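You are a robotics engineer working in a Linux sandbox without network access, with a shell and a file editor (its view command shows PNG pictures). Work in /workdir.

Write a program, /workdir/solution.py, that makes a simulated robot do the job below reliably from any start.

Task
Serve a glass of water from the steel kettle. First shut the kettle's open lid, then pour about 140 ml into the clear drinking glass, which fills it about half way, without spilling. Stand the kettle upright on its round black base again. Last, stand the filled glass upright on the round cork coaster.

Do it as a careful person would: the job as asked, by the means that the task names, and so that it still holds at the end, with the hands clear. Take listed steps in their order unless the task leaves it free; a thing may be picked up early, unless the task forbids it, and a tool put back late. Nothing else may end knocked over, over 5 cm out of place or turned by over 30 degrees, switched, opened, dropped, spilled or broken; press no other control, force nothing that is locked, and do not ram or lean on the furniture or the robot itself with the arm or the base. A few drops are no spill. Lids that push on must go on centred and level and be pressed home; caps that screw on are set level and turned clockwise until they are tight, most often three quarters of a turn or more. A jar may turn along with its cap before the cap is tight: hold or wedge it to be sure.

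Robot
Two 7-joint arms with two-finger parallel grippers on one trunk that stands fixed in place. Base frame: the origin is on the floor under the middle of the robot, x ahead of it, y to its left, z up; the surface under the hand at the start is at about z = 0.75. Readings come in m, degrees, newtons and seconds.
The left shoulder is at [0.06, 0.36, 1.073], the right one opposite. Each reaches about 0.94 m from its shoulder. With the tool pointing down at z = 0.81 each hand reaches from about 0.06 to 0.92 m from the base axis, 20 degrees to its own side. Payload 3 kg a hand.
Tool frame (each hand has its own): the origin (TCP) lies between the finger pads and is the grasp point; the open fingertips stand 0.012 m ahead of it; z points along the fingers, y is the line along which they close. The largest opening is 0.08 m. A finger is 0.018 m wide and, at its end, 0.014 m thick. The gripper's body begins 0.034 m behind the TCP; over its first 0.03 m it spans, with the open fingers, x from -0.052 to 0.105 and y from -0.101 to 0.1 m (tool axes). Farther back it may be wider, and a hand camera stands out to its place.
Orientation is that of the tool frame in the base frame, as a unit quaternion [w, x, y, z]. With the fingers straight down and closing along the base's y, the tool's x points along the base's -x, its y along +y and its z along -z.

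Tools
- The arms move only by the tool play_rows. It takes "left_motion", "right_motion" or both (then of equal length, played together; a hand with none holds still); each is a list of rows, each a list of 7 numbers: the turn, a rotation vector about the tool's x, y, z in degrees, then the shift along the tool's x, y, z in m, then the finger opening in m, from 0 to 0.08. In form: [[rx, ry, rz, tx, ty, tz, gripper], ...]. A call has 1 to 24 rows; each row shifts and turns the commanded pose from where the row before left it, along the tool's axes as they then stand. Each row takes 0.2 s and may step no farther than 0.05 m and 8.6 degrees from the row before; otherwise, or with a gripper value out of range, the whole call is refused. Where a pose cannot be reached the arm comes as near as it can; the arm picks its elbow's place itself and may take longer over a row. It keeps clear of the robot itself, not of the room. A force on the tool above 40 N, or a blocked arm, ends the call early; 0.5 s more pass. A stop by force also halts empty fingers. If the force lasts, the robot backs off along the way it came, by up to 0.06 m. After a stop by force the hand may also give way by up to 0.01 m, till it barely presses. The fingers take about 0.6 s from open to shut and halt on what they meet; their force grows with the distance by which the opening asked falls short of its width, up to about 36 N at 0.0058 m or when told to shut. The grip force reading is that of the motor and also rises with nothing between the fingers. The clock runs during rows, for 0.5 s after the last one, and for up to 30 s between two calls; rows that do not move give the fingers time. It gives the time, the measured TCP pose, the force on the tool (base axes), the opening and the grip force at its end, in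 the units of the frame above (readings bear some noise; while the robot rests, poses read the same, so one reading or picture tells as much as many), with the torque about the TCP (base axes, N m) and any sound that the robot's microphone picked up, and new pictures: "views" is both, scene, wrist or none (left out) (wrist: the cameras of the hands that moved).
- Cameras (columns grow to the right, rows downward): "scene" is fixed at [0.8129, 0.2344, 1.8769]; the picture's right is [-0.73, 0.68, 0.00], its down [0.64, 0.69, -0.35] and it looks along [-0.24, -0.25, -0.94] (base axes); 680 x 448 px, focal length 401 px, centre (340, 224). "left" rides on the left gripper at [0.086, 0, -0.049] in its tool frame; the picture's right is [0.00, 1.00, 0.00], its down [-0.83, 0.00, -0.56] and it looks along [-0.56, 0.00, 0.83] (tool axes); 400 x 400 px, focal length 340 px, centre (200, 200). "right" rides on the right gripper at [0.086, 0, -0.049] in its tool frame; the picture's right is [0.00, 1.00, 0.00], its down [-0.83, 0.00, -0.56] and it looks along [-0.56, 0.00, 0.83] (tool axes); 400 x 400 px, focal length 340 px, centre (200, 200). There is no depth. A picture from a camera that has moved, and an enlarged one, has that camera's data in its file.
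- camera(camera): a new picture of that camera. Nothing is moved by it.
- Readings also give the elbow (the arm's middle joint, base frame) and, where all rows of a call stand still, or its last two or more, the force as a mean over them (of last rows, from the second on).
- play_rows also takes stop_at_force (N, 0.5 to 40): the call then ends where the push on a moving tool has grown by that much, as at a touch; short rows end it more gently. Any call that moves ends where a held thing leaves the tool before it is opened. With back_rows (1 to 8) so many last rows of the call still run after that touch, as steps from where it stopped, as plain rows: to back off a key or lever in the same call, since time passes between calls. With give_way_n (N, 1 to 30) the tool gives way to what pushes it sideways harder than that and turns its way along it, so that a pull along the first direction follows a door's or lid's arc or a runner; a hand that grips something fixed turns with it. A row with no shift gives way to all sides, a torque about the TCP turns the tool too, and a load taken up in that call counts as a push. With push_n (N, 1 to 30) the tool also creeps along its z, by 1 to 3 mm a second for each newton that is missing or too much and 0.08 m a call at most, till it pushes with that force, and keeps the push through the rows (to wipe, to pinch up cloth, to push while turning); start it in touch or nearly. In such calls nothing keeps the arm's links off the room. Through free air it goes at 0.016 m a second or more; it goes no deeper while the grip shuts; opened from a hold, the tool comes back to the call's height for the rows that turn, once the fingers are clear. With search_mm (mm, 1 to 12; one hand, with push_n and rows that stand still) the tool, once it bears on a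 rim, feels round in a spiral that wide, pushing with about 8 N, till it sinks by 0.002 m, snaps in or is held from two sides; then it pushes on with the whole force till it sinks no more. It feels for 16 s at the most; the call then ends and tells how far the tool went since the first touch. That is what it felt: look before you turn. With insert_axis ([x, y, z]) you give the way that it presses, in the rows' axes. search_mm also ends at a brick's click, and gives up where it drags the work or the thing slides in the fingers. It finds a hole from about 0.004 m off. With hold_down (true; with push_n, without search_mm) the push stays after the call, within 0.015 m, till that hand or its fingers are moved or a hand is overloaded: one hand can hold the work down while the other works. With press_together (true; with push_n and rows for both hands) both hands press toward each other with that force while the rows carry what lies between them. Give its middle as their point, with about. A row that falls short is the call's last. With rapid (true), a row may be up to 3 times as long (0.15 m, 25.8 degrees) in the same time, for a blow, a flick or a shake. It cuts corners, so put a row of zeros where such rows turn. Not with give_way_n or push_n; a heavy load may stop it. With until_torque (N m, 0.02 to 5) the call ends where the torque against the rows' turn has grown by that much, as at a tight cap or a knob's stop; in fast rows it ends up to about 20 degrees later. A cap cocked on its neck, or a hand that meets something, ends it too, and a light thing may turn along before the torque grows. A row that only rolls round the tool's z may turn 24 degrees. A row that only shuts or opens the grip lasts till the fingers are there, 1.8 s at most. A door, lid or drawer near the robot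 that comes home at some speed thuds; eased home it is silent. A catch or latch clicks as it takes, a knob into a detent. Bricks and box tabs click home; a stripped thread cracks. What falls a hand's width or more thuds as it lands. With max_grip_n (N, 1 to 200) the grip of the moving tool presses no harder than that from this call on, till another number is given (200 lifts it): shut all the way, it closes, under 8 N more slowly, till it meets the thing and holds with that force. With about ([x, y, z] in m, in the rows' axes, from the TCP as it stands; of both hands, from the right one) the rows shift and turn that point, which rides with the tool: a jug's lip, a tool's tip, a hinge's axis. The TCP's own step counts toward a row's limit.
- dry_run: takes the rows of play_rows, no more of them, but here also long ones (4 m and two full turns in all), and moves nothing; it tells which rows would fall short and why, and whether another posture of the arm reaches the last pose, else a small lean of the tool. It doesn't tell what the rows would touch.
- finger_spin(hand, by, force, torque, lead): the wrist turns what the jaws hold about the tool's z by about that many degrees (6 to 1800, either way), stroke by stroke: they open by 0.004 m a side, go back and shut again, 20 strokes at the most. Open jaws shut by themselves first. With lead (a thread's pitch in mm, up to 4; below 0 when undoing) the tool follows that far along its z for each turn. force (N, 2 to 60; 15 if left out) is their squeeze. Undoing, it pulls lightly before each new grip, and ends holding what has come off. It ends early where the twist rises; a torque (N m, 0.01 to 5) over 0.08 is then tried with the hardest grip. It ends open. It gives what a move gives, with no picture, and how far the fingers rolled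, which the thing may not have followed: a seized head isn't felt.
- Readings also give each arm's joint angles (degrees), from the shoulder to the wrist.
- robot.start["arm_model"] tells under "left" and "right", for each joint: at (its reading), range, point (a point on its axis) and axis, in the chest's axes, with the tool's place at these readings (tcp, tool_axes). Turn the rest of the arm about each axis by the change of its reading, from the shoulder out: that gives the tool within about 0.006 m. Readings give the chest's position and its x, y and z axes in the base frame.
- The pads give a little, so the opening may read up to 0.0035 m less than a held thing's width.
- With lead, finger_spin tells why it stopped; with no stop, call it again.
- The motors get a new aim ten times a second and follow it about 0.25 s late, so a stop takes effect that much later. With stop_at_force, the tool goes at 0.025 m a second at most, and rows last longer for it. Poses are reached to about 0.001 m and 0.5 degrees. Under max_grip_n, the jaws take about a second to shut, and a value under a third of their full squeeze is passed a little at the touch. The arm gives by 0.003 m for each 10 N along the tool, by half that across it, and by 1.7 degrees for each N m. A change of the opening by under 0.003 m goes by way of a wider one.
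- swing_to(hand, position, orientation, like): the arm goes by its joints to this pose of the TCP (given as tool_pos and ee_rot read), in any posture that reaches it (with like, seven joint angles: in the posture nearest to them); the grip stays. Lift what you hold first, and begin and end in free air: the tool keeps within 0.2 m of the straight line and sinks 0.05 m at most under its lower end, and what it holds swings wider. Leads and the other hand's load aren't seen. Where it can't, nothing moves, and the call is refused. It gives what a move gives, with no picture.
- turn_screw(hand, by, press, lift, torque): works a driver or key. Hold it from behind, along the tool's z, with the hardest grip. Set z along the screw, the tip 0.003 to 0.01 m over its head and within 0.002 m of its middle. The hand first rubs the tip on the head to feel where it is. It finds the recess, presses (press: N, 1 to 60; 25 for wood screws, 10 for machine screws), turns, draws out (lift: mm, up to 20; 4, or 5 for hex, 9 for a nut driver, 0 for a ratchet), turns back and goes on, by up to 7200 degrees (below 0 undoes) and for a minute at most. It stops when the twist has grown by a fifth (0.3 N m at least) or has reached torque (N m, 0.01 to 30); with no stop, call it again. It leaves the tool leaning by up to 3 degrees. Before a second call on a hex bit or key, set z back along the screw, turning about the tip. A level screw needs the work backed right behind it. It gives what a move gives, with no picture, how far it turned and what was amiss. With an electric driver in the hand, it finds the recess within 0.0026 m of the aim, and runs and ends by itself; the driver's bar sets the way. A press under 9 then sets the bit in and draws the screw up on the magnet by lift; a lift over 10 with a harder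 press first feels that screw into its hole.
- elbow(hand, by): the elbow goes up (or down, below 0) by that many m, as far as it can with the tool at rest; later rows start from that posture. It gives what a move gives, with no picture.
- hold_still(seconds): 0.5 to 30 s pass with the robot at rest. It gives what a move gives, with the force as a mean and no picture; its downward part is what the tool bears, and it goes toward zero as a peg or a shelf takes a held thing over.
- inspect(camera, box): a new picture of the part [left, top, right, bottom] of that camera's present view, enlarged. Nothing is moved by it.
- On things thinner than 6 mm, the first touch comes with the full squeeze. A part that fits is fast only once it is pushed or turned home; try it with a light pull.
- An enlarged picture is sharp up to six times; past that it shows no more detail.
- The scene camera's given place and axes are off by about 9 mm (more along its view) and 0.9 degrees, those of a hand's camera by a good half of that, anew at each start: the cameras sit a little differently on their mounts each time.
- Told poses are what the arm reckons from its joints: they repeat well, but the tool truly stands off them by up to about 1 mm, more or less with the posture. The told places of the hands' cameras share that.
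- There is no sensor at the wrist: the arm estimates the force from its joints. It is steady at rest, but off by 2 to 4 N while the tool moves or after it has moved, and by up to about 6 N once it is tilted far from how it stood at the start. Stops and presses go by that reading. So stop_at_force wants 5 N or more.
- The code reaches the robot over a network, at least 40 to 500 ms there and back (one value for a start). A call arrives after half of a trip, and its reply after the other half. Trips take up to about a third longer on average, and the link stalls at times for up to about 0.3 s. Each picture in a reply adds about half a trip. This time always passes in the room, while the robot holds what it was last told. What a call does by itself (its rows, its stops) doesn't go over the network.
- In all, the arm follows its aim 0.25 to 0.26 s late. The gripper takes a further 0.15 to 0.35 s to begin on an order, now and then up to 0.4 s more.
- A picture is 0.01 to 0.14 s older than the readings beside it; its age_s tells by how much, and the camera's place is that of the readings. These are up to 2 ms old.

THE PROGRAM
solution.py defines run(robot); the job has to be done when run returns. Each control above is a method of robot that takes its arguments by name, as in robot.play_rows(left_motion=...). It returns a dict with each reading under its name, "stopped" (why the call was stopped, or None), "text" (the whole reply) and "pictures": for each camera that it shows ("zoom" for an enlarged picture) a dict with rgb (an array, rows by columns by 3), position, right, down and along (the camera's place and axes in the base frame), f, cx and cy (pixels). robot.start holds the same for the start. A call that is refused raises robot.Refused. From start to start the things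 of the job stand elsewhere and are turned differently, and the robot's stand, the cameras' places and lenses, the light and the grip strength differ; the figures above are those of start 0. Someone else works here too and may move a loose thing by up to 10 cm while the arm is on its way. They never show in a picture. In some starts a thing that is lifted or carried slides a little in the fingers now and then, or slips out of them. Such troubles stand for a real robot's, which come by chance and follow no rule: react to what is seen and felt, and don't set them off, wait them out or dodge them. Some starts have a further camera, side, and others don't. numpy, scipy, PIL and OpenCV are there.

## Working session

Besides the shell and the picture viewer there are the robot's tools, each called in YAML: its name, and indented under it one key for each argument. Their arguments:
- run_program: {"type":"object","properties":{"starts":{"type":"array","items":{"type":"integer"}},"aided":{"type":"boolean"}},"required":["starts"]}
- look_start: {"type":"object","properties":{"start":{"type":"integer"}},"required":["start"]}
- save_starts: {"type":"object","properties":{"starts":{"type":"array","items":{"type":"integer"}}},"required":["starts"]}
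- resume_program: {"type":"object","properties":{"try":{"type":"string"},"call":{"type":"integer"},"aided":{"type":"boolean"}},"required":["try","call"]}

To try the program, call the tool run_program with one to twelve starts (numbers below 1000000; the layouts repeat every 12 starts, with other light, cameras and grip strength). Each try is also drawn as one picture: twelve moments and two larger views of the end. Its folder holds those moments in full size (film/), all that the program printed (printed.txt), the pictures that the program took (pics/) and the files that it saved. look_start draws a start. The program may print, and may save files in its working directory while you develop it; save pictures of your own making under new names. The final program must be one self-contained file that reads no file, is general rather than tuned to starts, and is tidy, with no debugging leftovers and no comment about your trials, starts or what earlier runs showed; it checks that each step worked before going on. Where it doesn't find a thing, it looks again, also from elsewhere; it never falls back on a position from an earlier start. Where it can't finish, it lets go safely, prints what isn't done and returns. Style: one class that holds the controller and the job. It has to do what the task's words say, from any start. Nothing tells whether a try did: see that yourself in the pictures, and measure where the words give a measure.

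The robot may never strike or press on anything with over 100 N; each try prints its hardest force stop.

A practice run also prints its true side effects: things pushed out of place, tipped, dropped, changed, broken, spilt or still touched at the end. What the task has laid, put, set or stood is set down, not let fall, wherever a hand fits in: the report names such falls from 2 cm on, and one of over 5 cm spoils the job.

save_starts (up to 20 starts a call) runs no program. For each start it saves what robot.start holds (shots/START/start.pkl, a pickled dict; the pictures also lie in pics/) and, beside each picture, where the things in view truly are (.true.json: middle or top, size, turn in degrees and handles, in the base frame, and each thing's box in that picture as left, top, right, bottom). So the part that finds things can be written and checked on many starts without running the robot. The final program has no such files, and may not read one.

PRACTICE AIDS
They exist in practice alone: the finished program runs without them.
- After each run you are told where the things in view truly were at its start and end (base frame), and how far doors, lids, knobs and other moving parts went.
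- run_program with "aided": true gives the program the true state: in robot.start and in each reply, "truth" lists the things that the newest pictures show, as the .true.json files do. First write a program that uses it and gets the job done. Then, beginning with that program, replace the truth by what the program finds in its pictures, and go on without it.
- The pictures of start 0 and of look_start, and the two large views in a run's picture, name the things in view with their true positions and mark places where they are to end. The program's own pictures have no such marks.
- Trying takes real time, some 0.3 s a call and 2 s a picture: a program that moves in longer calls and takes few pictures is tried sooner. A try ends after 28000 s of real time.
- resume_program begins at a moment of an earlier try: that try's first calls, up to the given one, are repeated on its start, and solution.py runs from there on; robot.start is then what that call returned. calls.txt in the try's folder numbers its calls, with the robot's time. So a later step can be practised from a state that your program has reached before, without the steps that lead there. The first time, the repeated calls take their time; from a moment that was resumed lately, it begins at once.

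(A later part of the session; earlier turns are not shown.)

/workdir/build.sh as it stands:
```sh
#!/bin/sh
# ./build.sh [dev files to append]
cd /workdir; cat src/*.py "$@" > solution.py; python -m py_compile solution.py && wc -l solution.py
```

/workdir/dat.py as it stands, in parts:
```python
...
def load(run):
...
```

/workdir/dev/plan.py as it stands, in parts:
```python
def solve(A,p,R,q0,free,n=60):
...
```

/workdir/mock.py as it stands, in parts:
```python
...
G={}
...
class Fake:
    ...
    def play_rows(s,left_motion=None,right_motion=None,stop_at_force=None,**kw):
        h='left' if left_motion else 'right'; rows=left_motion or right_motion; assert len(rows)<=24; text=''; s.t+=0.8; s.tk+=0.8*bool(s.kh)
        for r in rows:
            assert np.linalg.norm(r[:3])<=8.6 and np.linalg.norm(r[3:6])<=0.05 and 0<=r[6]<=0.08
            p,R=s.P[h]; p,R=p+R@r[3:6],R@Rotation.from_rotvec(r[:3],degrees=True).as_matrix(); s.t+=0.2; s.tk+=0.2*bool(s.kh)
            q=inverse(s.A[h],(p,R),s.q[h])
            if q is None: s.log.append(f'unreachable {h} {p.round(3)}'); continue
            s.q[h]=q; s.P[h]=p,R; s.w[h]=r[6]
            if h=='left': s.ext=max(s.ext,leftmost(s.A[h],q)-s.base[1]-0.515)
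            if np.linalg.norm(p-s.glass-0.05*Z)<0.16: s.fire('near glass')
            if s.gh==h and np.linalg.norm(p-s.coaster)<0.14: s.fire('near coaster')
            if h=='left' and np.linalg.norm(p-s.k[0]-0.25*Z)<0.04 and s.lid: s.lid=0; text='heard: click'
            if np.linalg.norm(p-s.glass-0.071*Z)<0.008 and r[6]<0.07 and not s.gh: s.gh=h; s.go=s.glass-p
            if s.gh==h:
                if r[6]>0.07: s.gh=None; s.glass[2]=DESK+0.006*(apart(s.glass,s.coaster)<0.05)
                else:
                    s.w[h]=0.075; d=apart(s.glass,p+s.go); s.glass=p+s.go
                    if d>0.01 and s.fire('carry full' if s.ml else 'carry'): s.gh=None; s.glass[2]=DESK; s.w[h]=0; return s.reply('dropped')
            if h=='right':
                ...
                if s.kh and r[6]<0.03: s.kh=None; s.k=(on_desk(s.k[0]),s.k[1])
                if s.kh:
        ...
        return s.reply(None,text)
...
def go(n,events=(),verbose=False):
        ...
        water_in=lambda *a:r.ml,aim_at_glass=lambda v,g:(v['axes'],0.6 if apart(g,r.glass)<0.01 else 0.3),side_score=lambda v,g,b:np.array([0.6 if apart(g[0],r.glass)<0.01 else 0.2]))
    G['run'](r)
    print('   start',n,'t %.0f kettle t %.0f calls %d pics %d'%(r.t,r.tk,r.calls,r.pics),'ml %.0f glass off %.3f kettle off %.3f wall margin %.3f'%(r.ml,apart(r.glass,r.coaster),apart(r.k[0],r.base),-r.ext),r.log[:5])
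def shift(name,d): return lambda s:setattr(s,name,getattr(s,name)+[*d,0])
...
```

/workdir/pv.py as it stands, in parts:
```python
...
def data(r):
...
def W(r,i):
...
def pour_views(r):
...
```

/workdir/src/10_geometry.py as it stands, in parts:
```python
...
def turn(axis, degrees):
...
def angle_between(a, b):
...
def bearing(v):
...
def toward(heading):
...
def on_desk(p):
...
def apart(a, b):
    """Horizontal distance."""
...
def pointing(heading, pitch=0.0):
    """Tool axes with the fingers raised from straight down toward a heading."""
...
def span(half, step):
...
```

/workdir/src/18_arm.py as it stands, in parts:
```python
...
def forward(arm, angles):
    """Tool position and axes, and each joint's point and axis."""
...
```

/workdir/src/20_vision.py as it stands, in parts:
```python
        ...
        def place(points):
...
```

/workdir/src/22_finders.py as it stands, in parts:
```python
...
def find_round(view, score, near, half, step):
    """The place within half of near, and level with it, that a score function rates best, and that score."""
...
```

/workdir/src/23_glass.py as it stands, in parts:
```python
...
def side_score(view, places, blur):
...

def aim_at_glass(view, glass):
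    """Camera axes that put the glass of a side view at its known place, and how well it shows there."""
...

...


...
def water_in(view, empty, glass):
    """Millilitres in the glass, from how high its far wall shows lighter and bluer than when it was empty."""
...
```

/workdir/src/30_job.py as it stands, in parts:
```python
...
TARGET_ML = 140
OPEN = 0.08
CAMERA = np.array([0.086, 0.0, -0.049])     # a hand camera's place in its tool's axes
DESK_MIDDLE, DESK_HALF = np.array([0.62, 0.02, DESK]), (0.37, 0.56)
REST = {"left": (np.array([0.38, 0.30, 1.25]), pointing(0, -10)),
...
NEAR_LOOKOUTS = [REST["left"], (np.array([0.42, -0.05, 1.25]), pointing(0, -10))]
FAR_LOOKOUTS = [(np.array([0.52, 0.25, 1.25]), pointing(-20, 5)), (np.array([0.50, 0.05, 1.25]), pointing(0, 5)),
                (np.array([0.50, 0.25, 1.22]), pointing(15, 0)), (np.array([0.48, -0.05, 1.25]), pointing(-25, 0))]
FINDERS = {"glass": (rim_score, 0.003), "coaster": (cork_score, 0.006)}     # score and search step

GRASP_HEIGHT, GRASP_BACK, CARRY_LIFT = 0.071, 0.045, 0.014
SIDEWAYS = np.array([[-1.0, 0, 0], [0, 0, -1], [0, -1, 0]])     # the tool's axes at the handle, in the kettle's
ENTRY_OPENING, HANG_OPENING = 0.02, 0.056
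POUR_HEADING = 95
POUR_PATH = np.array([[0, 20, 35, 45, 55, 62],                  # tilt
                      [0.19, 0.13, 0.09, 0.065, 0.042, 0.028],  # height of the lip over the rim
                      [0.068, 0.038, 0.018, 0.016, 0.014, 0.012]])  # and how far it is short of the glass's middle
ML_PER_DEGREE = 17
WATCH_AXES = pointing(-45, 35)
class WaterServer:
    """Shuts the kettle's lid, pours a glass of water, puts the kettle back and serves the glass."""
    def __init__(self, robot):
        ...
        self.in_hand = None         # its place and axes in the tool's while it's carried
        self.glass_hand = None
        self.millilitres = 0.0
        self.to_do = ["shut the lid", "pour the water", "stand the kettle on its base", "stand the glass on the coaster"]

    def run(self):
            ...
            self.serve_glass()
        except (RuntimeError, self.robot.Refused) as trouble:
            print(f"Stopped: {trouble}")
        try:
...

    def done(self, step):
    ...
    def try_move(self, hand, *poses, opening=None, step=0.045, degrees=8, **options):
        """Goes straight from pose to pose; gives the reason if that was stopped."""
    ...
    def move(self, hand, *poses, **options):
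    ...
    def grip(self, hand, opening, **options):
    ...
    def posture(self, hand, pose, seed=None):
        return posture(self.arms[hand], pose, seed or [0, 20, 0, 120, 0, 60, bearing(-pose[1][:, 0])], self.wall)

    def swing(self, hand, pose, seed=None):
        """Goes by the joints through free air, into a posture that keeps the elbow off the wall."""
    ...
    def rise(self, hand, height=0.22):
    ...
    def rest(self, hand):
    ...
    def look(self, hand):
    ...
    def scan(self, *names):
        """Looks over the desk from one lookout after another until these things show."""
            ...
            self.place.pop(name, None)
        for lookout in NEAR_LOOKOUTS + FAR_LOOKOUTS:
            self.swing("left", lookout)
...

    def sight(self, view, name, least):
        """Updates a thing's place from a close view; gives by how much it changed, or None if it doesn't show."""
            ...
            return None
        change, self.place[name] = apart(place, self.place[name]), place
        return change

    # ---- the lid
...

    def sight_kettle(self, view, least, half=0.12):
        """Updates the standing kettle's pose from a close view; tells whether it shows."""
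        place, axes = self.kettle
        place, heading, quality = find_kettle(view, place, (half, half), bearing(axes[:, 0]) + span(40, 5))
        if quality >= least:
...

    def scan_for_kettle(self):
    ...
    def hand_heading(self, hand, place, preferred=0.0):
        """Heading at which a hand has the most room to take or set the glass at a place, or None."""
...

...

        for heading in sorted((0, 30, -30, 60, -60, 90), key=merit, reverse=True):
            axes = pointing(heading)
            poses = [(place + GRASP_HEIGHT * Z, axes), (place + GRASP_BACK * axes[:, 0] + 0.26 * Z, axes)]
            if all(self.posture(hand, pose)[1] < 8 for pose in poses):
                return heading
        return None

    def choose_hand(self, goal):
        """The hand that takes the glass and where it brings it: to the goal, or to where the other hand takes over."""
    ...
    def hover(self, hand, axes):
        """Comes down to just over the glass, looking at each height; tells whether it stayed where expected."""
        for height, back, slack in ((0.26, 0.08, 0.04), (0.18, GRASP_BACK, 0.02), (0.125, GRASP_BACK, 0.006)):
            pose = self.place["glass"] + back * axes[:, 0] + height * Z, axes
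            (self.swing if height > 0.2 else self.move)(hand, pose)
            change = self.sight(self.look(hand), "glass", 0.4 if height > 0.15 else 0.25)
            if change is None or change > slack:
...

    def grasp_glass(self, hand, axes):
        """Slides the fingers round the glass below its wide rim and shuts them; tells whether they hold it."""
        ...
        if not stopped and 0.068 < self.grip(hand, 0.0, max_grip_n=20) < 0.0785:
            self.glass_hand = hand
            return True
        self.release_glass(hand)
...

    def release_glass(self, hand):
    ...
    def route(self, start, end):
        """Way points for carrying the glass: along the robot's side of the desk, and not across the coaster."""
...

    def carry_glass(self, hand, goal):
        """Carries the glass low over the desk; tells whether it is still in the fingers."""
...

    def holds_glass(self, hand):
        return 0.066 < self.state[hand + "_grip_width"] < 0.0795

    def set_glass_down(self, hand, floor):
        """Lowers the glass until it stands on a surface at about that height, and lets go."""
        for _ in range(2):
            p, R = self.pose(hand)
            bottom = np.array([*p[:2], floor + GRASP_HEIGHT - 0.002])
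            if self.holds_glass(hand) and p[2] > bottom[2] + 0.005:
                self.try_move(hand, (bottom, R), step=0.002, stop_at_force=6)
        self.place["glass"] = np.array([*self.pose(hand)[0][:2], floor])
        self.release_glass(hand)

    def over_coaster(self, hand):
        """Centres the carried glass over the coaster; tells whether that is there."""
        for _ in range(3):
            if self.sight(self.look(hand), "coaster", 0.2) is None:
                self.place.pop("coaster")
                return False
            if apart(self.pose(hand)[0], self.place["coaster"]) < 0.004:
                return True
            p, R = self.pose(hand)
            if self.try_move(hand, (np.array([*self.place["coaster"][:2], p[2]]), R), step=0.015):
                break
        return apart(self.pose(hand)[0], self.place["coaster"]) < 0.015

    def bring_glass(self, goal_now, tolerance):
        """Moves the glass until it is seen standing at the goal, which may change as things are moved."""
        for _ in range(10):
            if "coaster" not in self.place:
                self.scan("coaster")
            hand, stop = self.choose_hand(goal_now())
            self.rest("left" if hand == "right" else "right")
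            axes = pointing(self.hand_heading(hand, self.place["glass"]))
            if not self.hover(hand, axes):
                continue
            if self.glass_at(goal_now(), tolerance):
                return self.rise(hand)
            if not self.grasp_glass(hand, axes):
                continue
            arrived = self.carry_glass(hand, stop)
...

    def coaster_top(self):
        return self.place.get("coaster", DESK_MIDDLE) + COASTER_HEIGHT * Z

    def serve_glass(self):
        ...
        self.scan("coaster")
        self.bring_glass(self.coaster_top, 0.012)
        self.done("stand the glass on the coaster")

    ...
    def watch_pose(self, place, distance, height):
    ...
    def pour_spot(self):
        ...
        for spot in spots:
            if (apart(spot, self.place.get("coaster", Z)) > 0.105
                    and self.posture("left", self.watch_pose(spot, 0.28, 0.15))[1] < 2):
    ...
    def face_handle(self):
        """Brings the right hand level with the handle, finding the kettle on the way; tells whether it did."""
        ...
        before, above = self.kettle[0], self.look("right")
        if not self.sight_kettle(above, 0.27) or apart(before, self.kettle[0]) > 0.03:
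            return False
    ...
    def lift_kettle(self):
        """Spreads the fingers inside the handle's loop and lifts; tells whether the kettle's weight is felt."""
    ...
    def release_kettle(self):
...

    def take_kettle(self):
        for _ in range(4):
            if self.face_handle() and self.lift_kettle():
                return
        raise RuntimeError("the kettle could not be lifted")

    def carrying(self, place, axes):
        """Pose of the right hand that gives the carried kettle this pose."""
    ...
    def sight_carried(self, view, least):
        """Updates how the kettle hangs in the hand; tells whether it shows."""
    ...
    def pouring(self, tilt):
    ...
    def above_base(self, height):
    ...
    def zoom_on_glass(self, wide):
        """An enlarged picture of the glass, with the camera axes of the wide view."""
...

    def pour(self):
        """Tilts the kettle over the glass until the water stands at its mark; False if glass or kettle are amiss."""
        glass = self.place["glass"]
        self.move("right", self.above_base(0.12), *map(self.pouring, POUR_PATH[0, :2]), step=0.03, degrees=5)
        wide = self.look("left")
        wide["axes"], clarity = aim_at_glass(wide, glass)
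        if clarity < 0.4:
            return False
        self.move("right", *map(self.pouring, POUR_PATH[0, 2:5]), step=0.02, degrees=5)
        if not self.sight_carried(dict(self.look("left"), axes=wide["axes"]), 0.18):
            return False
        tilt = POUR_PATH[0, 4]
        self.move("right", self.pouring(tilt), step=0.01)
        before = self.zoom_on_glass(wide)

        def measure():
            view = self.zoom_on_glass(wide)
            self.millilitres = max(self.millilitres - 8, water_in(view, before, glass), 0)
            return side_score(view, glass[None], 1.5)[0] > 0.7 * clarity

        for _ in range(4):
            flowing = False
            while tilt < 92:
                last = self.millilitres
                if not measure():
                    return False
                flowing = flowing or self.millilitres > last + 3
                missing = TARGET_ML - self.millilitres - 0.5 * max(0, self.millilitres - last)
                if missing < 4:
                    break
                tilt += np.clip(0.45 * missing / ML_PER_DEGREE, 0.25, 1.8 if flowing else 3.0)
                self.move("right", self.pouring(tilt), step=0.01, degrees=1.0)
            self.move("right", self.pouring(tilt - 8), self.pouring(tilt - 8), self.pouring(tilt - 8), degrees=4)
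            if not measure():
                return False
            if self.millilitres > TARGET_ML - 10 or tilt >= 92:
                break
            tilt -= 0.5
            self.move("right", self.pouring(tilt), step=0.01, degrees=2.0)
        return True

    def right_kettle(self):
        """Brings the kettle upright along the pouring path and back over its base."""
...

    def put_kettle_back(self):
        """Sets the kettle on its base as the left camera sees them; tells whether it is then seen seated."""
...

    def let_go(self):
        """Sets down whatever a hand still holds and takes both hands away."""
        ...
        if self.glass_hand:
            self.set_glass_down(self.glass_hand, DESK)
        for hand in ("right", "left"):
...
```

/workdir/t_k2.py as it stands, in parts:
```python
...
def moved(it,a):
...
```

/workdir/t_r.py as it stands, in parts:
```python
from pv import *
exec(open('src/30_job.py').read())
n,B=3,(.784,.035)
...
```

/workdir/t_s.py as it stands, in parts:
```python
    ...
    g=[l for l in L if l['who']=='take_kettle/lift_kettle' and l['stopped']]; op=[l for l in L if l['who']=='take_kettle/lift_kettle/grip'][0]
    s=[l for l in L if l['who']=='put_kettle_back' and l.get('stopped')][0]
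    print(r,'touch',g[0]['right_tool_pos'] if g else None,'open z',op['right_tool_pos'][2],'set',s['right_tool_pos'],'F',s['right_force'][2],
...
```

```bash
cd /workdir; grep -E "put_kettle_back|lift_kettle|refine_held|base_score" runs/018_start13/trace.txt | cut -c1-170; sed -i "s/s=\[l for l in L if l\['who'\]=='put_kettle_back' and l.get('stopped')\]\[0\]/s=[l for l in L if l['who']=='put_kettle_back' and 'right_motion' in l['kw']][-1]/" t_s.py; python t_s.py 018 | cut -c1-200
cat > t_z6.py <<'EOF'
from pv import *
for r in [p.split('/')[-1] for p in sorted(glob.glob('runs/01[78]*'))]:
    try: glass,wide,Zs=pour_views(r)
    except Exception as e: continue
    w0=W(r,[i for i,d in enumerate(data(r)) if d['tag'].startswith('pour') and d['cam']=='left'][0])
    print(r,np.degrees(Rotation.from_matrix(w0['axes'].T@wide['axes']).as_rotvec()).round(2),[round(angle_between(w0['axes'],aim_at_glass(w0,glass+0.03*toward(h))[0]),1) for h in(-45,135,45,-135)])
EOF
python t_z6.py
```

```text
  92.1 #62 play_ r take_kettle/lift_kettle [0.8218, -0.055, 0.8818] F [-0.5, 5.8, -1.3] w 0.0205 
  95.4 #63 play_ r take_kettle/lift_kettle [0.8678, -0.0583, 0.8817] F [-1.0, 4.4, -1.5] w 0.0205 
  97.2 #64 play_ r take_kettle/lift_kettle/grip [0.8685, -0.0581, 0.8798] F [-0.7, 5.5, -9.8] w 0.0539 
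  99.0 #65 play_ r take_kettle/lift_kettle [0.8674, -0.0591, 0.8976] F [0.0, 5.3, -10.9] w 0.0542 
 105.4       refine_held  ([ 0.7127 -0.0065  0.8506] ypr[90.1 53.1 -4.3] 0.290)
 133.8 #97 play_ r put_kettle_back/right_kettle [0.8685, -0.0601, 1.0032] F [0.2, 6.4, -9.0] w 0.0552 
 135.1 #98 play_ l put_kettle_back/rise [0.5639, 0.3228, 1.0102] F [0.2, 2.2, -0.3] w 0.08 
 136.7 #99 play_ l put_kettle_back [0.6698, 0.2465, 1.089] F [-0.9, 1.8, -1.6] w 0.08 
 136.7 #100 pic35 left put_kettle_back  TRUE kettle ((0.881, 0.005, 0.981), 3, -92.0)
 136.7       find_round base_score ([0.8805 0.0364 0.75  ] 0.696)
 136.7       refine_held  ([0.8807 0.0286 0.8681] ypr[84.1  0.7  1.3] 0.477)
 138.9 #101 play_ r put_kettle_back [0.8698, -0.0522, 0.8923] F [-0.6, 5.2, -8.4] w 0.0552 
 142.7 #102 play_ r put_kettle_back [0.8696, -0.0558, 0.877] F [-2.8, 0.5, 2.0] w 0.0561 
 144.2 #103 play_ r put_kettle_back/release_kettle/grip [0.8686, -0.0541, 0.8745] F [-1.7, 4.3, 2.2] w 0.0198 
 145.2 #104 play_ r put_kettle_back/release_kettle [0.8682, -0.0539, 0.8793] F [-0.7, 5.3, -2.0] w 0.0201 
 147.9 #105 play_ r put_kettle_back/release_kettle [0.8234, -0.0555, 0.8782] F [1.7, 5.5, 0.0] w 0.0201 
 150.5 #106 play_ r put_kettle_back/release_kettle [0.7161, -0.0185, 1.0807] F [0.5, 3.0, -0.5] w 0.0201 
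 150.5 #107 pic36 left put_kettle_back  TRUE kettle ((0.881, 0.01, 0.858), 0, -90.0)
018_start10 touch [0.8186, -0.0579, 0.8825] open z 0.8802 set [0.8243, -0.0565, 0.8784] F -0.2 clarity ['0.549'] held ['0.296', '0.458'] base ['0.704'] last ['0.395', '0.550']
018_start11 touch None open z 0.8808 set [0.8227, -0.0563, 0.8772] F 0.9 clarity ['0.525'] held ['0.274', '0.439'] base ['0.708'] last ['0.417', '0.550']
018_start13 touch None open z 0.8798 set [0.8696, -0.0558, 0.877] F 2.0 clarity ['0.550'] held ['0.290', '0.477'] base ['0.696'] last ['0.401', '0.525']
018_start2 touch None open z 0.8804 set [0.8183, -0.0053, 0.8761] F -4.9 clarity ['0.535'] held ['0.248', '0.444'] base ['0.709'] last ['0.433', '0.534']
018_start5 touch None open z 0.8795 set [0.8714, -0.0568, 0.8756] F 3.9 clarity ['0.571'] held ['0.263', '0.450'] base ['0.697'] last ['0.393', '0.547']
018_start6 touch None open z 0.8791 set [0.8734, -0.0574, 0.8785] F -1.2 clarity ['0.535'] held ['0.298', '0.466'] base ['0.717'] last ['0.399', '0.539']
018_start7 touch [0.8171, -0.0569, 0.8823] open z 0.88 set [0.8179, -0.0541, 0.8795] F 0.8 clarity ['0.549'] held ['0.284', '0.460'] base ['0.709'] last ['0.419', '0.552']
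018_start8 touch [0.8172, -0.0556, 0.8809] open z 0.8792 set [0.8221, -0.0569, 0.8797] F -9.4 clarity ['0.607'] held ['0.297', '0.474'] base ['0.723'] last ['0.461', '0.549']
017_start1 [ 0.41 -0.37 -0.  ] [np.float64(1.5), np.float64(1.4), np.float64(2.0), np.float64(1.6)]
017_start4 [ 0.76 -0.04 -0.  ] [np.float64(1.0), np.float64(1.6), np.float64(1.7), np.float64(0.7)]
017_start9 [0.44 0.13 0.  ] [np.float64(1.7), np.float64(1.8), np.float64(1.8), np.float64(1.6)]
018_start10 [0.24 0.01 0.  ] [np.float64(0.9), np.float64(1.3), np.float64(1.9), np.float64(1.1)]
018_start11 [ 0.52 -0.43 -0.  ] [np.float64(1.2), np.float64(1.1), np.float64(2.1), np.float64(0.8)]
018_start13 [ 0.36 -0.16 -0.  ] [np.float64(1.4), np.float64(1.3), np.float64(1.8), np.float64(1.0)]
018_start2 [ 0.14 -0.11 -0.  ] [np.float64(1.0), np.float64(1.1), np.float64(2.1), np.float64(1.2)]
018_start5 [ 0.28 -0.1   0.  ] [np.float64(1.5), np.float64(1.6), np.float64(1.3), np.float64(1.8)]
018_start6 [ 0.66 -0.09  0.  ] [np.float64(1.1), np.float64(1.8), np.float64(1.7), np.float64(1.4)]
018_start7 [-0.03 -0.34  0.  ] [np.float64(1.5), np.float64(1.3), np.float64(1.7), np.float64(1.9)]
018_start8 [ 0.15 -0.12  0.  ] [np.float64(1.2), np.float64(1.8), np.float64(2.0), np.float64(1.6)]
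```

```bash
cd /workdir; cp src/30_job.py /tmp/30_old.py; python - <<'EOF'
p='src/30_job.py'; s=open(p).read()
def rep(a,b,n=1):
    global s
    assert s.count(a)==n,(a,s.count(a)); s=s.replace(a,b)
def between(a,b,new):
    global s
    i=s.index(a); j=s.index(b,i); s=s[:i]+new+s[j:]

rep('''GRASP_HEIGHT, GRASP_BACK, CARRY_LIFT = 0.071, 0.045, 0.014
''','''GRASP_HEIGHT, GRASP_BACK, CARRY_LIFT = 0.071, 0.045, 0.014
HOVERS = [(0.26, 0.08, 0.04), (0.18, GRASP_BACK, 0.02), (0.125, GRASP_BACK, 0.006)]     # height, stand-off, slack
''')
rep('''        self.glass_hand = None
        self.millilitres''','''        self.glass_hand = self.glass_width = None
        self.millilitres''')
rep('''        except (RuntimeError, self.robot.Refused) as trouble:
            print(f"Stopped''','''        except Exception as trouble:
            print(f"Stopped''')
rep('''        except (RuntimeError, self.robot.Refused) as trouble:
            print(f"The hands''','''        except Exception as trouble:
            print(f"The hands''')
rep('''        return posture(self.arms[hand], pose, seed or [0, 20, 0, 120, 0, 60, bearing(-pose[1][:, 0])], self.wall)
''','''        seed = [0, 20, 0, 120, 0, 60, bearing(-pose[1][:, 0])] if seed is None else seed
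        return posture(self.arms[hand], pose, seed, self.wall)
''')
rep('''        change, self.place[name] = apart(place, self.place[name]), place
        return change
''','''        change = apart(place, self.place[name])
        self.place[name] = self.floor(place) if name == "glass" else place
        return change

    def floor(self, place):
        """The point under a place, on the coaster or else on the desk."""
        on_coaster = "coaster" in self.place and apart(place, self.place["coaster"]) < COASTER_RADIUS
        return on_desk(place) + on_coaster * COASTER_HEIGHT * Z
''')
rep('''    def sight_kettle(self, view, least, half=0.12):''','''    def sight_kettle(self, view, least, half=0.12, turned=40):''')
rep('''bearing(axes[:, 0]) + span(40, 5))''','''bearing(axes[:, 0]) + span(turned, 5))''')
rep('''if not self.sight_kettle(above, 0.27) or''','''if not self.sight_kettle(above, 0.27, 0.04, 5) or''')
rep('''            poses = [(place + GRASP_HEIGHT * Z, axes), (place + GRASP_BACK * axes[:, 0] + 0.26 * Z, axes)]
''','''            poses = [(place + back * axes[:, 0] + height * Z, axes) for height, back in ((GRASP_HEIGHT, 0), HOVERS[0][:2])]
''')
rep('''        for height, back, slack in ((0.26, 0.08, 0.04), (0.18, GRASP_BACK, 0.02), (0.125, GRASP_BACK, 0.006)):
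            pose = self.place["glass"] + back * axes[:, 0] + height * Z, axes
            (self.swing if height > 0.2 else self.move)(hand, pose)
''','''        for height, back, slack in HOVERS:
            pose = self.place["glass"] + back * axes[:, 0] + height * Z, axes
            if height == HOVERS[0][0]:
                self.swing(hand, pose, self.posture(hand, (self.place["glass"] + GRASP_HEIGHT * Z, axes))[0])
            else:
                self.move(hand, pose)
''')
rep('''            self.glass_hand = hand
''','''            self.glass_hand, self.glass_width = hand, self.state[hand + "_grip_width"]
''')
between('''    def carry_glass(''','''    def coaster_top(''','''    def holds_glass(self, hand):
        """Whether the glass sits in the fingers as it was taken; it tapers, so a slide changes their opening."""
        return abs(self.state[hand + "_grip_width"] - self.glass_width) < 0.00035

    def shift_glass(self, hand, goal, axes):
        """Moves the held glass in stretches, the shortest near the coaster; tells whether it got there without sliding."""
        for _ in range(20):
            p, R = self.pose(hand)
            stretch = np.clip(apart(p, self.place["coaster"]) - 0.09, 0.03, 0.1)
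            share = stretch / max(stretch, apart(p, goal))
            twist = Rotation.from_rotvec(share * Rotation.from_matrix(R.T @ axes).as_rotvec()).as_matrix()
            stopped = self.try_move(hand, (p + share * (goal - p), R @ twist), step=0.02, degrees=5)
            if stopped or not self.holds_glass(hand):
                break
            if share == 1:
                return True
        return False

    def carry_glass(self, hand, goal):
        """Lifts the glass a little and carries it over the desk; tells whether it got there without sliding."""
        start, axes = self.pose(hand)
        lift = (max(self.place["glass"][2], goal[2]) - DESK + GRASP_HEIGHT + CARRY_LIFT) * Z
        if self.try_move(hand, (on_desk(start) + lift, axes), step=0.006) or not self.holds_glass(hand):
            return False
        for point in self.route(on_desk(start), on_desk(goal)):
            heading = self.hand_heading(hand, point, bearing(-axes[:, 0]))
            axes = axes if heading is None else pointing(heading)
            if apart(point, self.pose(hand)[0]) > 0.002 and not self.shift_glass(hand, point + lift, axes):
                return False
        return True

    def centre_on_coaster(self, hand):
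        """Brings the carried glass over the middle of the coaster as the hand's camera sees it."""
        for _ in range(2):
            if self.sight(self.look(hand), "coaster", 0.2) is None:
                del self.place["coaster"]
                return
            p, R = self.pose(hand)
            goal = np.array([*self.place["coaster"][:2], p[2]])
            if apart(p, goal) < 0.004 or self.posture(hand, (goal, R))[1] > 8 or not self.shift_glass(hand, goal, R):
                return

    def set_glass_down(self, hand):
        """Lowers the glass until it stands, and lets go."""
        for _ in range(2):
            p, R = self.pose(hand)
            bottom = self.floor(p) + (GRASP_HEIGHT - 0.002) * Z
            if self.state[hand + "_grip_width"] > 0.06 and p[2] > bottom[2] + 0.005:
                self.try_move(hand, (bottom, R), step=0.002, stop_at_force=6)
        self.place["glass"] = self.floor(self.pose(hand)[0])
        self.release_glass(hand)

    def by_the_wall(self, place):
        """Whether an upright hand there would touch the side wall, or what hangs on it abreast of the kettle."""
        return self.wall - place[1] < (0.19 if place[0] > self.kettle[0][0] - 0.17 else 0.095)

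    def draw_out_glass(self):
        """Takes the glass by its rim, with the hand leaning away from the wall, and stands it farther out."""
        glass, axes = self.place["glass"], pointing(80, 20)
        rim = glass + np.sign(glass[0] - 0.6) * GLASS_RIM * axes[:, 1] + (GLASS_HEIGHT - 0.012) * Z
        self.rest("right")
        self.rise("left")
        self.swing("left", (rim + [0, -0.05, 0.1], axes), self.posture("left", (rim, axes))[0])
        self.move("left", (rim + 0.035 * Z, axes), opening=PINCH_OPENING, step=0.02)
        if not self.try_move("left", (rim, axes), step=0.004, stop_at_force=6):
            self.grip("left", 0.0, max_grip_n=20)
            self.try_move("left", (rim + 0.01 * Z, axes), (rim + [0, -0.08, 0.01], axes), step=0.008)
            self.try_move("left", (self.pose("left")[0] - 0.012 * Z, axes), step=0.002, stop_at_force=6)
            self.grip("left", PINCH_OPENING, max_grip_n=200)
        self.rise("left")
        self.grip("left", OPEN)
        self.scan("glass")

    def bring_glass(self, goal_now):
        """Moves the glass until it is seen standing at the goal, which may change as things are moved."""
        for _ in range(14):
            if "coaster" not in self.place:
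                self.scan("coaster")
            if self.by_the_wall(self.place["glass"]):
                self.draw_out_glass()
                continue
            hand, stop = self.choose_hand(goal_now())
            self.rest("left" if hand == "right" else "right")
            axes = pointing(self.hand_heading(hand, self.place["glass"]))
            if not self.hover(hand, axes):
                continue
            if self.glass_at(goal_now()):
                return self.rise(hand)
            if not self.grasp_glass(hand, axes):
                continue
            if self.carry_glass(hand, stop) and stop[2] > DESK:
                self.centre_on_coaster(hand)
            self.set_glass_down(hand)
            view = self.look(hand)
            if "coaster" in self.place and apart(self.place["coaster"], self.place["glass"]) < 0.09:
                self.sight(view, "coaster", 0.25)
            if self.sight(view, "glass", 0.45) is not None and self.glass_at(goal_now()):
                return self.rise(hand)
        raise RuntimeError("the glass could not be brought to its place")

    def glass_at(self, goal):
        return "coaster" in self.place and apart(self.place["glass"], goal) < 0.011

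''')
rep('self.bring_glass(self.coaster_top, 0.012)','self.bring_glass(self.coaster_top)')
rep('ENTRY_OPENING, HANG_OPENING = 0.02, 0.056','PINCH_OPENING, ENTRY_OPENING, HANG_OPENING = 0.036, 0.02, 0.056')
between('''    def take_kettle(''','''    def carrying(''','''    def take_kettle(self):
        return any(self.face_handle() and self.lift_kettle() for _ in range(2))

''')
between('''    def pour(self):''','''    def right_kettle(''','''    def pour(self):
        """Tilts the kettle over the glass until the water stands at its mark; False if glass or kettle are amiss."""
        glass, already = self.place["glass"], self.millilitres
        self.move("right", self.above_base(0.12), *map(self.pouring, POUR_PATH[0, :2]), step=0.03, degrees=5)
        wide = self.look("left")
        wide["axes"], clarity = aim_at_glass(wide, glass)
        if clarity < 0.36 or not glass_shows(self.zoom_on_glass(wide), glass):
            return False
        self.move("right", *map(self.pouring, POUR_PATH[0, 2:5]), step=0.02, degrees=5)
        if not self.sight_carried(dict(self.look("left"), axes=wide["axes"]), 0.18):
            return False
        tilt = POUR_PATH[0, 4]
        self.move("right", self.pouring(tilt), step=0.01)
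        before = self.zoom_on_glass(wide)

        def measure(least):
            view = self.zoom_on_glass(wide)
            self.millilitres = max(least, water_in(view, before, glass))
            return glass_shows(view, glass)

        for _ in range(4):
            while tilt < MOST_TILT:
                last = self.millilitres
                if not measure(last):
                    return False
                missing = TARGET_ML - self.millilitres - 0.3 * (self.millilitres - last)
                if missing < 2:
                    break
                tilt += np.clip(0.45 * missing / ML_PER_DEGREE, 0.25, 1.8 if self.millilitres > already else 3.0)
                self.move("right", self.pouring(tilt), step=0.01, degrees=1.0)
            self.move("right", *[self.pouring(tilt - 8)] * 3, degrees=4)
            if not measure(already):
                return False
            if self.millilitres > TARGET_ML - 8 or tilt >= MOST_TILT:
                break
            tilt -= 0.5
            self.move("right", self.pouring(tilt), step=0.01, degrees=2.0)
        return True

''')
rep('ML_PER_DEGREE = 17','ML_PER_DEGREE, MOST_TILT = 17, 92')
between('''    def put_kettle_back(''','''    def let_go(''','''    def seat_kettle(self):
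        """Lowers the kettle onto its base as the left camera sees them; tells whether it sank into its seat."""
        view = self.look("left")
        base, quality = find_round(view, base_score, self.place["base"], (0.12, 0.12), 0.004)
        if quality > 0.35:
            self.place["base"] = base
        self.sight_carried(view, 0.3)
        self.move("right", self.above_base(0.04), self.above_base(0.016), step=0.02)
        for _ in range(2):
            self.try_move("right", self.above_base(-0.012), step=0.0015, stop_at_force=6)
            if self.pose("right")[0][2] < DESK + HOLD[2] + 0.004:
                return True
        return False

    def put_kettle_back(self):
        """Stands the kettle on its base and lets go; tells whether it is then seen seated."""
        self.right_kettle()
        self.rise("left", 0.26)
        self.move("left", self.watch_pose(self.place["base"], 0.4, 0.33))
        for tries_left in (2, 1, 0):
            if self.seat_kettle() or not tries_left:
                break
            self.move("right", self.above_base(0.12), step=0.02)
        self.kettle = self.place["base"], self.kettle[1]
        self.release_kettle()
        return self.sight_kettle(self.look("left"), 0.42, 0.04, 15) and apart(self.kettle[0], self.place["base"]) < 0.008

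    def fill_glass(self):
        for _ in range(4):
            self.scan("glass", "coaster")
            self.bring_glass(self.pour_spot)
            self.swing("left", self.watch_pose(self.place["glass"], 0.28, 0.28))
            self.move("left", self.watch_pose(self.place["glass"], 0.28, 0.15))
            if not self.take_kettle():
                self.rest("right")
                self.scan_for_kettle()
                continue
            poured = self.pour()
            if abs(self.millilitres - TARGET_ML) < 25:
                self.done("pour the water")
            seated = self.put_kettle_back() or (self.take_kettle() and self.put_kettle_back())
            self.rest("right")
            if poured or self.millilitres > TARGET_ML - 15:
                if seated:
                    self.done("stand the kettle on its base")
                return
        raise RuntimeError("the glass could not be filled")

''')
rep('self.set_glass_down(self.glass_hand, DESK)','self.set_glass_down(self.glass_hand)')
open(p,'w').write(s)
p='src/23_glass.py'; s=open(p).read()
rep('''def aim_at_glass(''','''def glass_shows(view, glass):
    """Whether an enlarged side view shows the glass at this place."""
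    return side_score(view, glass[None], 1.5)[0] > 0.3


def aim_at_glass(''')
open(p,'w').write(s)
EOF
./build.sh dev/trace.py; time python mock.py 2>&1 | tail -42
```

```text
1175 solution.py
Served about 140 ml.
   start 0 t 185 kettle t 51 calls 95 pics 44 ml 140 glass off 0.000 kettle off 0.000 wall margin 0.082 []
Served about 140 ml.
   start 1 t 181 kettle t 51 calls 93 pics 43 ml 140 glass off 0.000 kettle off 0.000 wall margin 0.044 []
Served about 140 ml.
   start 2 t 175 kettle t 51 calls 88 pics 42 ml 140 glass off 0.000 kettle off 0.000 wall margin 0.076 []
Served about 140 ml.
   start 3 t 179 kettle t 51 calls 91 pics 42 ml 140 glass off 0.000 kettle off 0.000 wall margin 0.034 []
Served about 140 ml.
   start 4 t 183 kettle t 51 calls 92 pics 44 ml 140 glass off 0.000 kettle off 0.000 wall margin 0.058 []
Served about 140 ml.
   start 5 t 189 kettle t 51 calls 96 pics 44 ml 140 glass off 0.000 kettle off 0.000 wall margin 0.058 []
Served about 140 ml.
   start 6 t 188 kettle t 51 calls 95 pics 44 ml 140 glass off 0.000 kettle off 0.000 wall margin 0.054 []
Served about 140 ml.
   start 7 t 187 kettle t 51 calls 95 pics 44 ml 140 glass off 0.000 kettle off 0.000 wall margin 0.059 []
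Served about 140 ml.
   start 8 t 183 kettle t 51 calls 94 pics 44 ml 140 glass off 0.000 kettle off 0.000 wall margin 0.059 []
Served about 140 ml.
   start 9 t 174 kettle t 51 calls 89 pics 42 ml 140 glass off 0.000 kettle off 0.000 wall margin 0.059 []
Served about 140 ml.
   start 10 t 179 kettle t 51 calls 94 pics 42 ml 140 glass off 0.000 kettle off 0.000 wall margin 0.049 []
Served about 140 ml.
   start 11 t 178 kettle t 51 calls 90 pics 42 ml 140 glass off 0.000 kettle off 0.000 wall margin 0.052 []
--- events
Stopped: the glass could not be brought to its place
Not done: pour the water, stand the kettle on its base, stand the glass on the coaster.
   start 0 t 325 kettle t 0 calls 152 pics 25 ml 0 glass off 0.723 kettle off 0.000 wall margin 0.079 ['event near glass']
Served about 140 ml.
   start 7 t 216 kettle t 51 calls 112 pics 49 ml 140 glass off 0.007 kettle off 0.000 wall margin 0.059 ['event near coaster']
Served about 140 ml.
   start 3 t 211 kettle t 51 calls 108 pics 48 ml 140 glass off 0.007 kettle off 0.000 wall margin 0.034 ['event near coaster']
Served about 140 ml.
   start 4 t 217 kettle t 51 calls 114 pics 52 ml 140 glass off 0.000 kettle off 0.000 wall margin 0.058 ['event carry', 'event carry full']
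Served about 140 ml.
   start 5 t 248 kettle t 71 calls 121 pics 54 ml 140 glass off 0.000 kettle off 0.000 wall margin 0.055 ['event tilting']
Served about 140 ml.
   start 6 t 291 kettle t 96 calls 144 pics 69 ml 140 glass off 0.000 kettle off 0.000 wall margin 0.054 ['event pouring']
Served about 140 ml.
   start 2 t 175 kettle t 51 calls 88 pics 42 ml 140 glass off 0.000 kettle off 0.000 wall margin 0.076 ['event miss handle']
real	0m13.466s
user	0m12.993s
sys	0m0.606s
```

```bash
cd /workdir; for f in runs/01[78]*/trace.txt; do awk '/over_coaster/{f=1} f' $f | grep -E "cork_score|rim_score" | awk '{printf "%s=%s ", substr($3,1,4), $NF}'; echo; done
python - <<'EOF'
p='src/30_job.py'; s=open(p).read()
a='''            if "coaster" in self.place and apart(self.place["coaster"], self.place["glass"]) < 0.09:
                self.sight(view, "coaster", 0.25)
'''
b='''            if apart(self.coaster_top(), self.place["glass"]) < 0.06 and self.sight(view, "coaster", 0.22) is None:
                del self.place["coaster"]
'''
assert a in s; s=s.replace(a,b)
s=s.replace('''        return self.place.get("coaster", DESK_MIDDLE) + COASTER_HEIGHT * Z''','''        return self.place.get("coaster", NOWHERE) + COASTER_HEIGHT * Z''')
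s=s.replace('''self.place.get("coaster", Z)''','''self.coaster_top()''')
s=s.replace('''        on_coaster = "coaster" in self.place and apart(place, self.place["coaster"]) < COASTER_RADIUS
        return on_desk(place) + on_coaster * COASTER_HEIGHT * Z
''','''        return on_desk(place) + (apart(place, self.coaster_top()) < COASTER_RADIUS) * COASTER_HEIGHT * Z
''')
s=s.replace('''DESK_MIDDLE, DESK_HALF =''','''NOWHERE = np.zeros(3)
DESK_MIDDLE, DESK_HALF =''')
open(p,'w').write(s)
p='mock.py'; s=open(p).read()
s=s.replace('''            if s.gh==h:
                if r[6]>0.07''','''            if abs(apart(p,s.glass)-GLASS_RIM)<0.006 and abs(p[2]-DESK-0.088)<0.004 and r[6]<0.001 and not s.gh and not getattr(s,'pin',None): s.pin=(s.glass-p,); s.log.append('pinch')
            if getattr(s,'pin',None):
                if r[6]>0.02: s.pin=None; s.glass[2]=DESK
                else: s.glass=p+s.pin[0]
            if s.gh==h:
                if r[6]>0.07''')
s=s.replace("    G['run'](r)\n","    if verbose is None:\n        import io,contextlib\n        f=io.StringIO()\n        with contextlib.redirect_stdout(f): G['run'](r)\n        return r,f.getvalue()\n    G['run'](r)\n")
open(p,'w').write(s)
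EOF
cat > sweep.py <<'EOF'
from mock import *
from multiprocessing import Pool
def one(a):
    n,name,h,d=a; f=Fake(n); p=getattr(f,name)+d*toward(h); wall=f.base[1]+.515
    if p[1]>wall-0.045 or p[0]<f.base[0]-0.56+0.04 or apart(p,f.base)<0.13 or apart(p,f.glass if name=='coaster' else f.coaster)<0.095: return
    if f.base[0]-0.29<p[0] and f.base[1]-0.35<p[1]<f.base[1]-0.05: return
    r,txt=go(n,{'near '+name:shift(name,(d*toward(h))[:2])},None)
    if 'Served' not in txt or -r.ext<0.02 or any('unreach' in l for l in r.log) or 'pinch' in r.log: return n,name,p[:2].round(3),'gap %.3f'%(wall-p[1]),'margin %.3f t %.0f'%(-r.ext,r.t),txt.split('\n')[0],r.log[1:3]
if __name__=='__main__':
    with Pool(2) as P:
        for o in P.imap(one,[(n,name,h,0.1) for name in sys.argv[1:] for n in range(12) for h in range(0,360,45)]):
            if o: print(*o)
EOF
time python sweep.py glass coaster
```

```text
cork=0.440) cork=0.457) rim_=0.850) 
cork=0.410) cork=0.494) rim_=0.841) 
cork=0.423) cork=0.440) cork=0.468) rim_=0.873) 

cork=0.433) cork=0.414) cork=0.448) rim_=0.876) 
cork=0.417) cork=0.495) rim_=0.834) 
cork=0.418) cork=0.444) rim_=0.856) 
cork=0.451) cork=0.448) rim_=0.845) 

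cork=0.416) cork=0.457) rim_=0.785) 
cork=0.401) cork=0.413) cork=0.496) rim_=0.894) 
cork=0.414) cork=0.483) rim_=0.786) 
cork=0.344) cork=0.300) cork=0.292) cork=0.650) rim_=0.545) rim_=0.725) rim_=0.490) rim_=0.401) cork=0.333) cork=0.392) rim_=0.816) 
0 glass [0.826 0.451] gap 0.149 margin 0.080 t 213 Served about 140 ml. ['pinch']
0 glass [0.755 0.48 ] gap 0.120 margin 0.075 t 215 Served about 140 ml. ['pinch']
0 glass [0.684 0.451] gap 0.149 margin 0.082 t 211 Served about 140 ml. ['pinch']
2 glass [0.677 0.441] gap 0.159 margin 0.076 t 203 Served about 140 ml. ['pinch']
2 glass [0.648 0.512] gap 0.088 margin 0.059 t 202 Served about 140 ml. ['pinch']
2 glass [0.577 0.541] gap 0.059 margin 0.043 t 203 Served about 140 ml. ['pinch']
2 glass [0.506 0.512] gap 0.088 margin 0.068 t 204 Served about 140 ml. ['pinch']
3 glass [0.574 0.469] gap 0.081 margin 0.044 t 203 Served about 140 ml. ['pinch']
3 glass [0.503 0.498] gap 0.052 margin 0.016 t 207 Served about 140 ml. ['pinch']
3 glass [0.432 0.469] gap 0.081 margin 0.028 t 325 Stopped: the glass could not be brought to its place ['unreachable left [0.47  0.462 0.85 ]', 'unreachable left [0.47  0.462 0.85 ]']
4 glass [0.389 0.339] gap 0.211 margin 0.058 t 49 Stopped: the left hand did not get to [0.35  0.316 0.93 ] (out of reach) ['unreachable left [0.335 0.307 0.97 ]', 'unreachable left [0.335 0.307 0.97 ]']
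4 glass [0.36  0.268] gap 0.282 margin 0.058 t 46 Stopped: the left hand cannot reach [0.291 0.228 1.01 ] []
7 glass [0.393 0.257] gap 0.293 margin 0.059 t 52 Stopped: the left hand did not get to [0.348 0.257 0.875] (out of reach) ['unreachable left [0.348 0.257 0.902]', 'unreachable left [0.348 0.257 0.902]']
8 glass [0.826 0.371] gap 0.179 margin 0.059 t 211 Served about 140 ml. ['pinch']
8 glass [0.755 0.4  ] gap 0.150 margin 0.058 t 214 Served about 140 ml. ['pinch']
8 glass [0.684 0.371] gap 0.179 margin 0.059 t 209 Served about 140 ml. ['pinch']
9 glass [0.712 0.369] gap 0.181 margin 0.059 t 205 Served about 140 ml. ['pinch']
10 glass [0.399 0.256] gap 0.294 margin 0.049 t 49 Stopped: the left hand did not get to [0.354 0.256 0.875] (out of reach) ['unreachable left [0.354 0.256 0.875]']
11 glass [0.739 0.432] gap 0.118 margin 0.052 t 206 Served about 140 ml. ['pinch']
11 glass [0.71  0.503] gap 0.047 margin 0.018 t 223 Served about 140 ml. ['pinch', 'pinch']
11 glass [0.568 0.503] gap 0.047 margin 0.031 t 205 Served about 140 ml. ['pinch']
11 glass [0.71  0.361] gap 0.189 margin 0.052 t 200 Served about 140 ml. ['pinch']
1 coaster [0.399 0.296] gap 0.254 margin 0.045 t 210 Served about 140 ml. ['unreachable left [0.363 0.296 0.825]', 'unreachable left [0.363 0.296 0.825]']
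3 coaster [0.367 0.261] gap 0.289 margin 0.034 t 208 Served about 140 ml. ['unreachable left [0.348 0.25  0.825]', 'unreachable left [0.348 0.25  0.825]']
3 coaster [0.267 0.161] gap 0.389 margin 0.034 t 196 Stopped: the coaster is nowhere to be seen []
7 coaster [ 0.361 -0.343] gap 0.893 margin 0.059 t 204 Stopped: the coaster is nowhere to be seen []
7 coaster [ 0.432 -0.372] gap 0.922 margin 0.059 t 204 Stopped: the coaster is nowhere to be seen []
9 coaster [0.348 0.193] gap 0.357 margin 0.059 t 203 Served about 140 ml. ['unreachable left [0.321 0.193 0.825]', 'unreachable left [0.321 0.193 0.825]']
11 coaster [0.319 0.175] gap 0.375 margin 0.052 t 208 Served about 140 ml. ['unreachable left [0.306 0.167 0.825]', 'unreachable left [0.306 0.167 0.825]']
real	1m0.945s
user	1m55.571s
sys	0m4.879s
```

```bash
cd /workdir; python - <<'EOF'
p='src/30_job.py'; s=open(p).read()
def rep(a,b,n=1):
    global s
    assert s.count(a)==n,(a,s.count(a)); s=s.replace(a,b)
rep('''        for heading in sorted((0, 30, -30, 60, -60, 90), key=merit, reverse=True):
            axes = pointing(heading)
            poses = [(place + back * axes[:, 0] + height * Z, axes) for height, back in ((GRASP_HEIGHT, 0), HOVERS[0][:2])]
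            if all(self.posture(hand, pose)[1] < 8 for pose in poses):
''','''        stations = [(GRASP_HEIGHT, 0), (GRASP_HEIGHT, GRASP_BACK + 0.01), *(hover[:2] for hover in HOVERS)]
        for heading in sorted((0, 30, -30, 60, -60, 90, -90, -135), key=merit, reverse=True):
            axes = pointing(heading)
            if all(self.posture(hand, (place + back * axes[:, 0] + height * Z, axes))[1] < 8 for height, back in stations):
''')
rep('''                (np.array([0.50, 0.25, 1.22]), pointing(15, 0)), (np.array([0.48, -0.05, 1.25]), pointing(-25, 0))]
''','''                (np.array([0.50, 0.25, 1.22]), pointing(15, 0)), (np.array([0.48, -0.05, 1.25]), pointing(-25, 0))]
EDGE_LOOKOUTS = [(np.array([0.42, -0.2, 1.25]), pointing(-10, -15)), (np.array([0.38, 0.12, 1.25]), pointing(0, -22))]
''')
rep('for lookout in NEAR_LOOKOUTS + FAR_LOOKOUTS:','for lookout in NEAR_LOOKOUTS + EDGE_LOOKOUTS + FAR_LOOKOUTS:')
rep('DESK_MIDDLE, DESK_HALF = np.array([0.62, 0.02, DESK]), (0.37, 0.56)','DESK_MIDDLE, DESK_HALF = np.array([0.61, 0.06, DESK]), (0.37, 0.52)')
open(p,'w').write(s)
EOF
time python sweep.py glass coaster | grep -v "Served about 140 ml. \['pinch'\]"
cat > t_r.py <<'EOF'
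from pv import *
exec(open('src/30_job.py').read())
n,B=3,(.784,.035)
class R: start=pickle.load(open(f'shots/{n}/start.pkl','rb'))
w=WaterServer(R); w.wall=B[1]+.515; w.kettle=(on_desk(B),turn(Z,87)); A=w.arms['left']
for g in ([0.432,0.469],[0.47,0.49],[0.503,0.498]):
  g=on_desk(g)
  for hd,pi in((80,20),(90,15),(90,10)):
    ax=pointing(hd,pi); rim=g-GLASS_RIM*ax[:,1]+0.088*Z
    q0,c=w.posture('left',(rim,ax)); q1,c1=w.posture('left',(rim+[0,-0.05,0.1],ax),q0); q2,c2=w.posture('left',(rim+[0,-0.08,0],ax),q0)
    print(g,hd,pi,*[None if q is None else q.round() for q in(q0,q1,q2)],np.round([c,c1,c2],1))
EOF
python t_r.py
```

```text
3 glass [0.432 0.469] gap 0.081 margin 0.028 t 325 Stopped: the glass could not be brought to its place ['unreachable left [0.47  0.462 0.85 ]', 'unreachable left [0.47  0.462 0.85 ]']
4 glass [0.36  0.268] gap 0.282 margin 0.058 t 191 Served about 140 ml. ['unreachable left [0.36  0.268 0.826]', 'unreachable left [0.36  0.268 0.826]']
11 glass [0.71  0.503] gap 0.047 margin 0.018 t 223 Served about 140 ml. ['pinch', 'pinch']
3 coaster [0.267 0.161] gap 0.389 margin 0.034 t 185 Stopped: the left hand cannot reach [ 0.42 -0.2   1.25] []
7 coaster [ 0.361 -0.343] gap 0.893 margin 0.059 t 193 Stopped: the left hand cannot reach [ 0.42 -0.2   1.25] []
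7 coaster [ 0.432 -0.372] gap 0.922 margin 0.059 t 193 Stopped: the left hand cannot reach [ 0.42 -0.2   1.25] []
[0.432 0.469 0.75 ] 80 20 None [-14. -11.  12. 154. -31.  36. 102.] None [inf 0.1 inf]
[0.432 0.469 0.75 ] 90 15 [ 48.  15. -57. 153. -10.  17.  91.] None [ 61.  13. -59. 154. -11.  20. 103.] [2.1 inf 0. ]
[0.432 0.469 0.75 ] 90 10 [ 37.  11. -48. 153.  -5.  18.  84.] [  6. -10. -12. 152. -20.  38. 100.] [ 48.  10. -49. 154.  -8.  20.  98.] [1.9 2.9 0. ]
[0.47 0.49 0.75] 80 20 [ 36.  18. -48. 148. -24.  15.  93.] [  9.  -5. -15. 147. -35.  37. 103.] [ 47.  16. -48. 148. -25.  19. 103.] [3.1 2.5 0. ]
[0.47 0.49 0.75] 90 15 [ 32.  17. -43. 146.  -9.  19.  89.] [  5.  -4. -12. 145. -25.  39. 103.] [ 43.  16. -44. 147. -11.  22. 100.] [2.7 2.3 0. ]
[0.47 0.49 0.75] 90 10 [ 20.  15. -33. 145.  -5.  20.  83.] [ -4.  -4.  -4. 145. -17.  38.  95.] [ 30.  13. -33. 147.  -8.  22.  95.] [3.8 2.  0. ]
[0.503 0.498 0.75 ] 80 20 [ 20.  19. -33. 141. -29.  18.  96.] [ 38.   1. -44. 141. -32.  37. 100.] [ 37.  19. -39. 142. -23.  21. 101.] [3.8 1.1 0. ]
[0.503 0.498 0.75 ] 90 15 [ 23.  20. -36. 139.  -9.  22.  88.] [ 55.   3. -62. 139. -20.  39.  98.] [ 33.  18. -36. 141. -11.  24.  98.] [3.4 0.7 0. ]
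[0.503 0.498 0.75 ] 90 10 [ 12.  18. -25. 139.  -6.  23.  83.] [ 39.   2. -47. 139. -14.  39.  92.] [ 20.  16. -25. 141.  -8.  24.  94.] [5.1 1.2 0. ]
real	1m28.416s
user	2m50.532s
sys	0m4.599s
```

```bash
cd /workdir; cat > t_r2.py <<'EOF'
from pv import *
exec(open('src/30_job.py').read())
class R: start=pickle.load(open(f'shots/3/start.pkl','rb'))
w=WaterServer(R); arm=w.arms['left']
for g,hd,pi in(([0.47,0.462,0.85],80,20),([0.36,0.268,0.826],0,0),([0.348,0.257,0.875],0,0)):
    pose=(np.array(g),pointing(hd,pi)); angles=np.array([0,20,0,120,0,60,hd],float)
    for k in range(200):
        p,Rr,points,axes=forward(arm,angles)
        error=np.r_[pose[0]-p,0.3*Rotation.from_matrix(pose[1]@Rr.T).as_rotvec()]
        J=np.r_[np.cross(axes,p-points).T,0.3*axes.T]
        change=np.degrees(J.T@np.linalg.solve(J@J.T+4e-4*np.eye(6),error))
        angles=np.clip(angles+change*20/max(20,abs(change).max()),*(arm["range"]+[3,-3]).T)
        if k in(5,20,59,199): print(k,angles.round(),np.linalg.norm(error).round(4),np.linalg.svd(J)[1][-1].round(3))
EOF
python t_r2.py; python - <<'EOF'
import pickle,glob,numpy as np
np.set_printoptions(suppress=True)
Q=np.array([l['left_joint angles'] for f in glob.glob('/workdir/runs/018*/log.pkl') for l in pickle.load(open(f,'rb')) if 'left_joint angles' in l]); print(Q.min(0),Q.max(0))
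EOF
```

```text
5 [  1.   5. -15. 152. -51.  22. 114.] 0.0 0.073
20 [  1.   5. -15. 152. -51.  22. 114.] 0.0 0.073
59 [  1.   5. -15. 152. -51.  22. 114.] 0.0 0.073
199 [  1.   5. -15. 152. -51.  22. 114.] 0.0 0.073
5 [  9.  -3.   9. 171.   2.  12.  16.] 0.0012 0.045
20 [  9.  -3.   9. 171.   2.  12.  16.] 0.0012 0.045
59 [  9.  -3.   9. 171.   2.  12.  16.] 0.0012 0.045
199 [  9.  -3.   9. 171.   2.  12.  16.] 0.0012 0.045
5 [ 12. -17.  10. 171.   7.  24.  15.] 0.0242 0.103
20 [ 12. -17.  10. 171.   7.  24.  15.] 0.0242 0.103
59 [ 11. -17.  11. 171.   8.  24.  15.] 0.0241 0.102
199 [ 10. -17.  13. 171.   9.  24.  13.] 0.0236 0.102
[ -12.7  -42.8  -15.3   47.3  -29.1    0.9 -119.7] [ 69.2  60.3  36.7 167.5  86.3 101.7 106.8]
```

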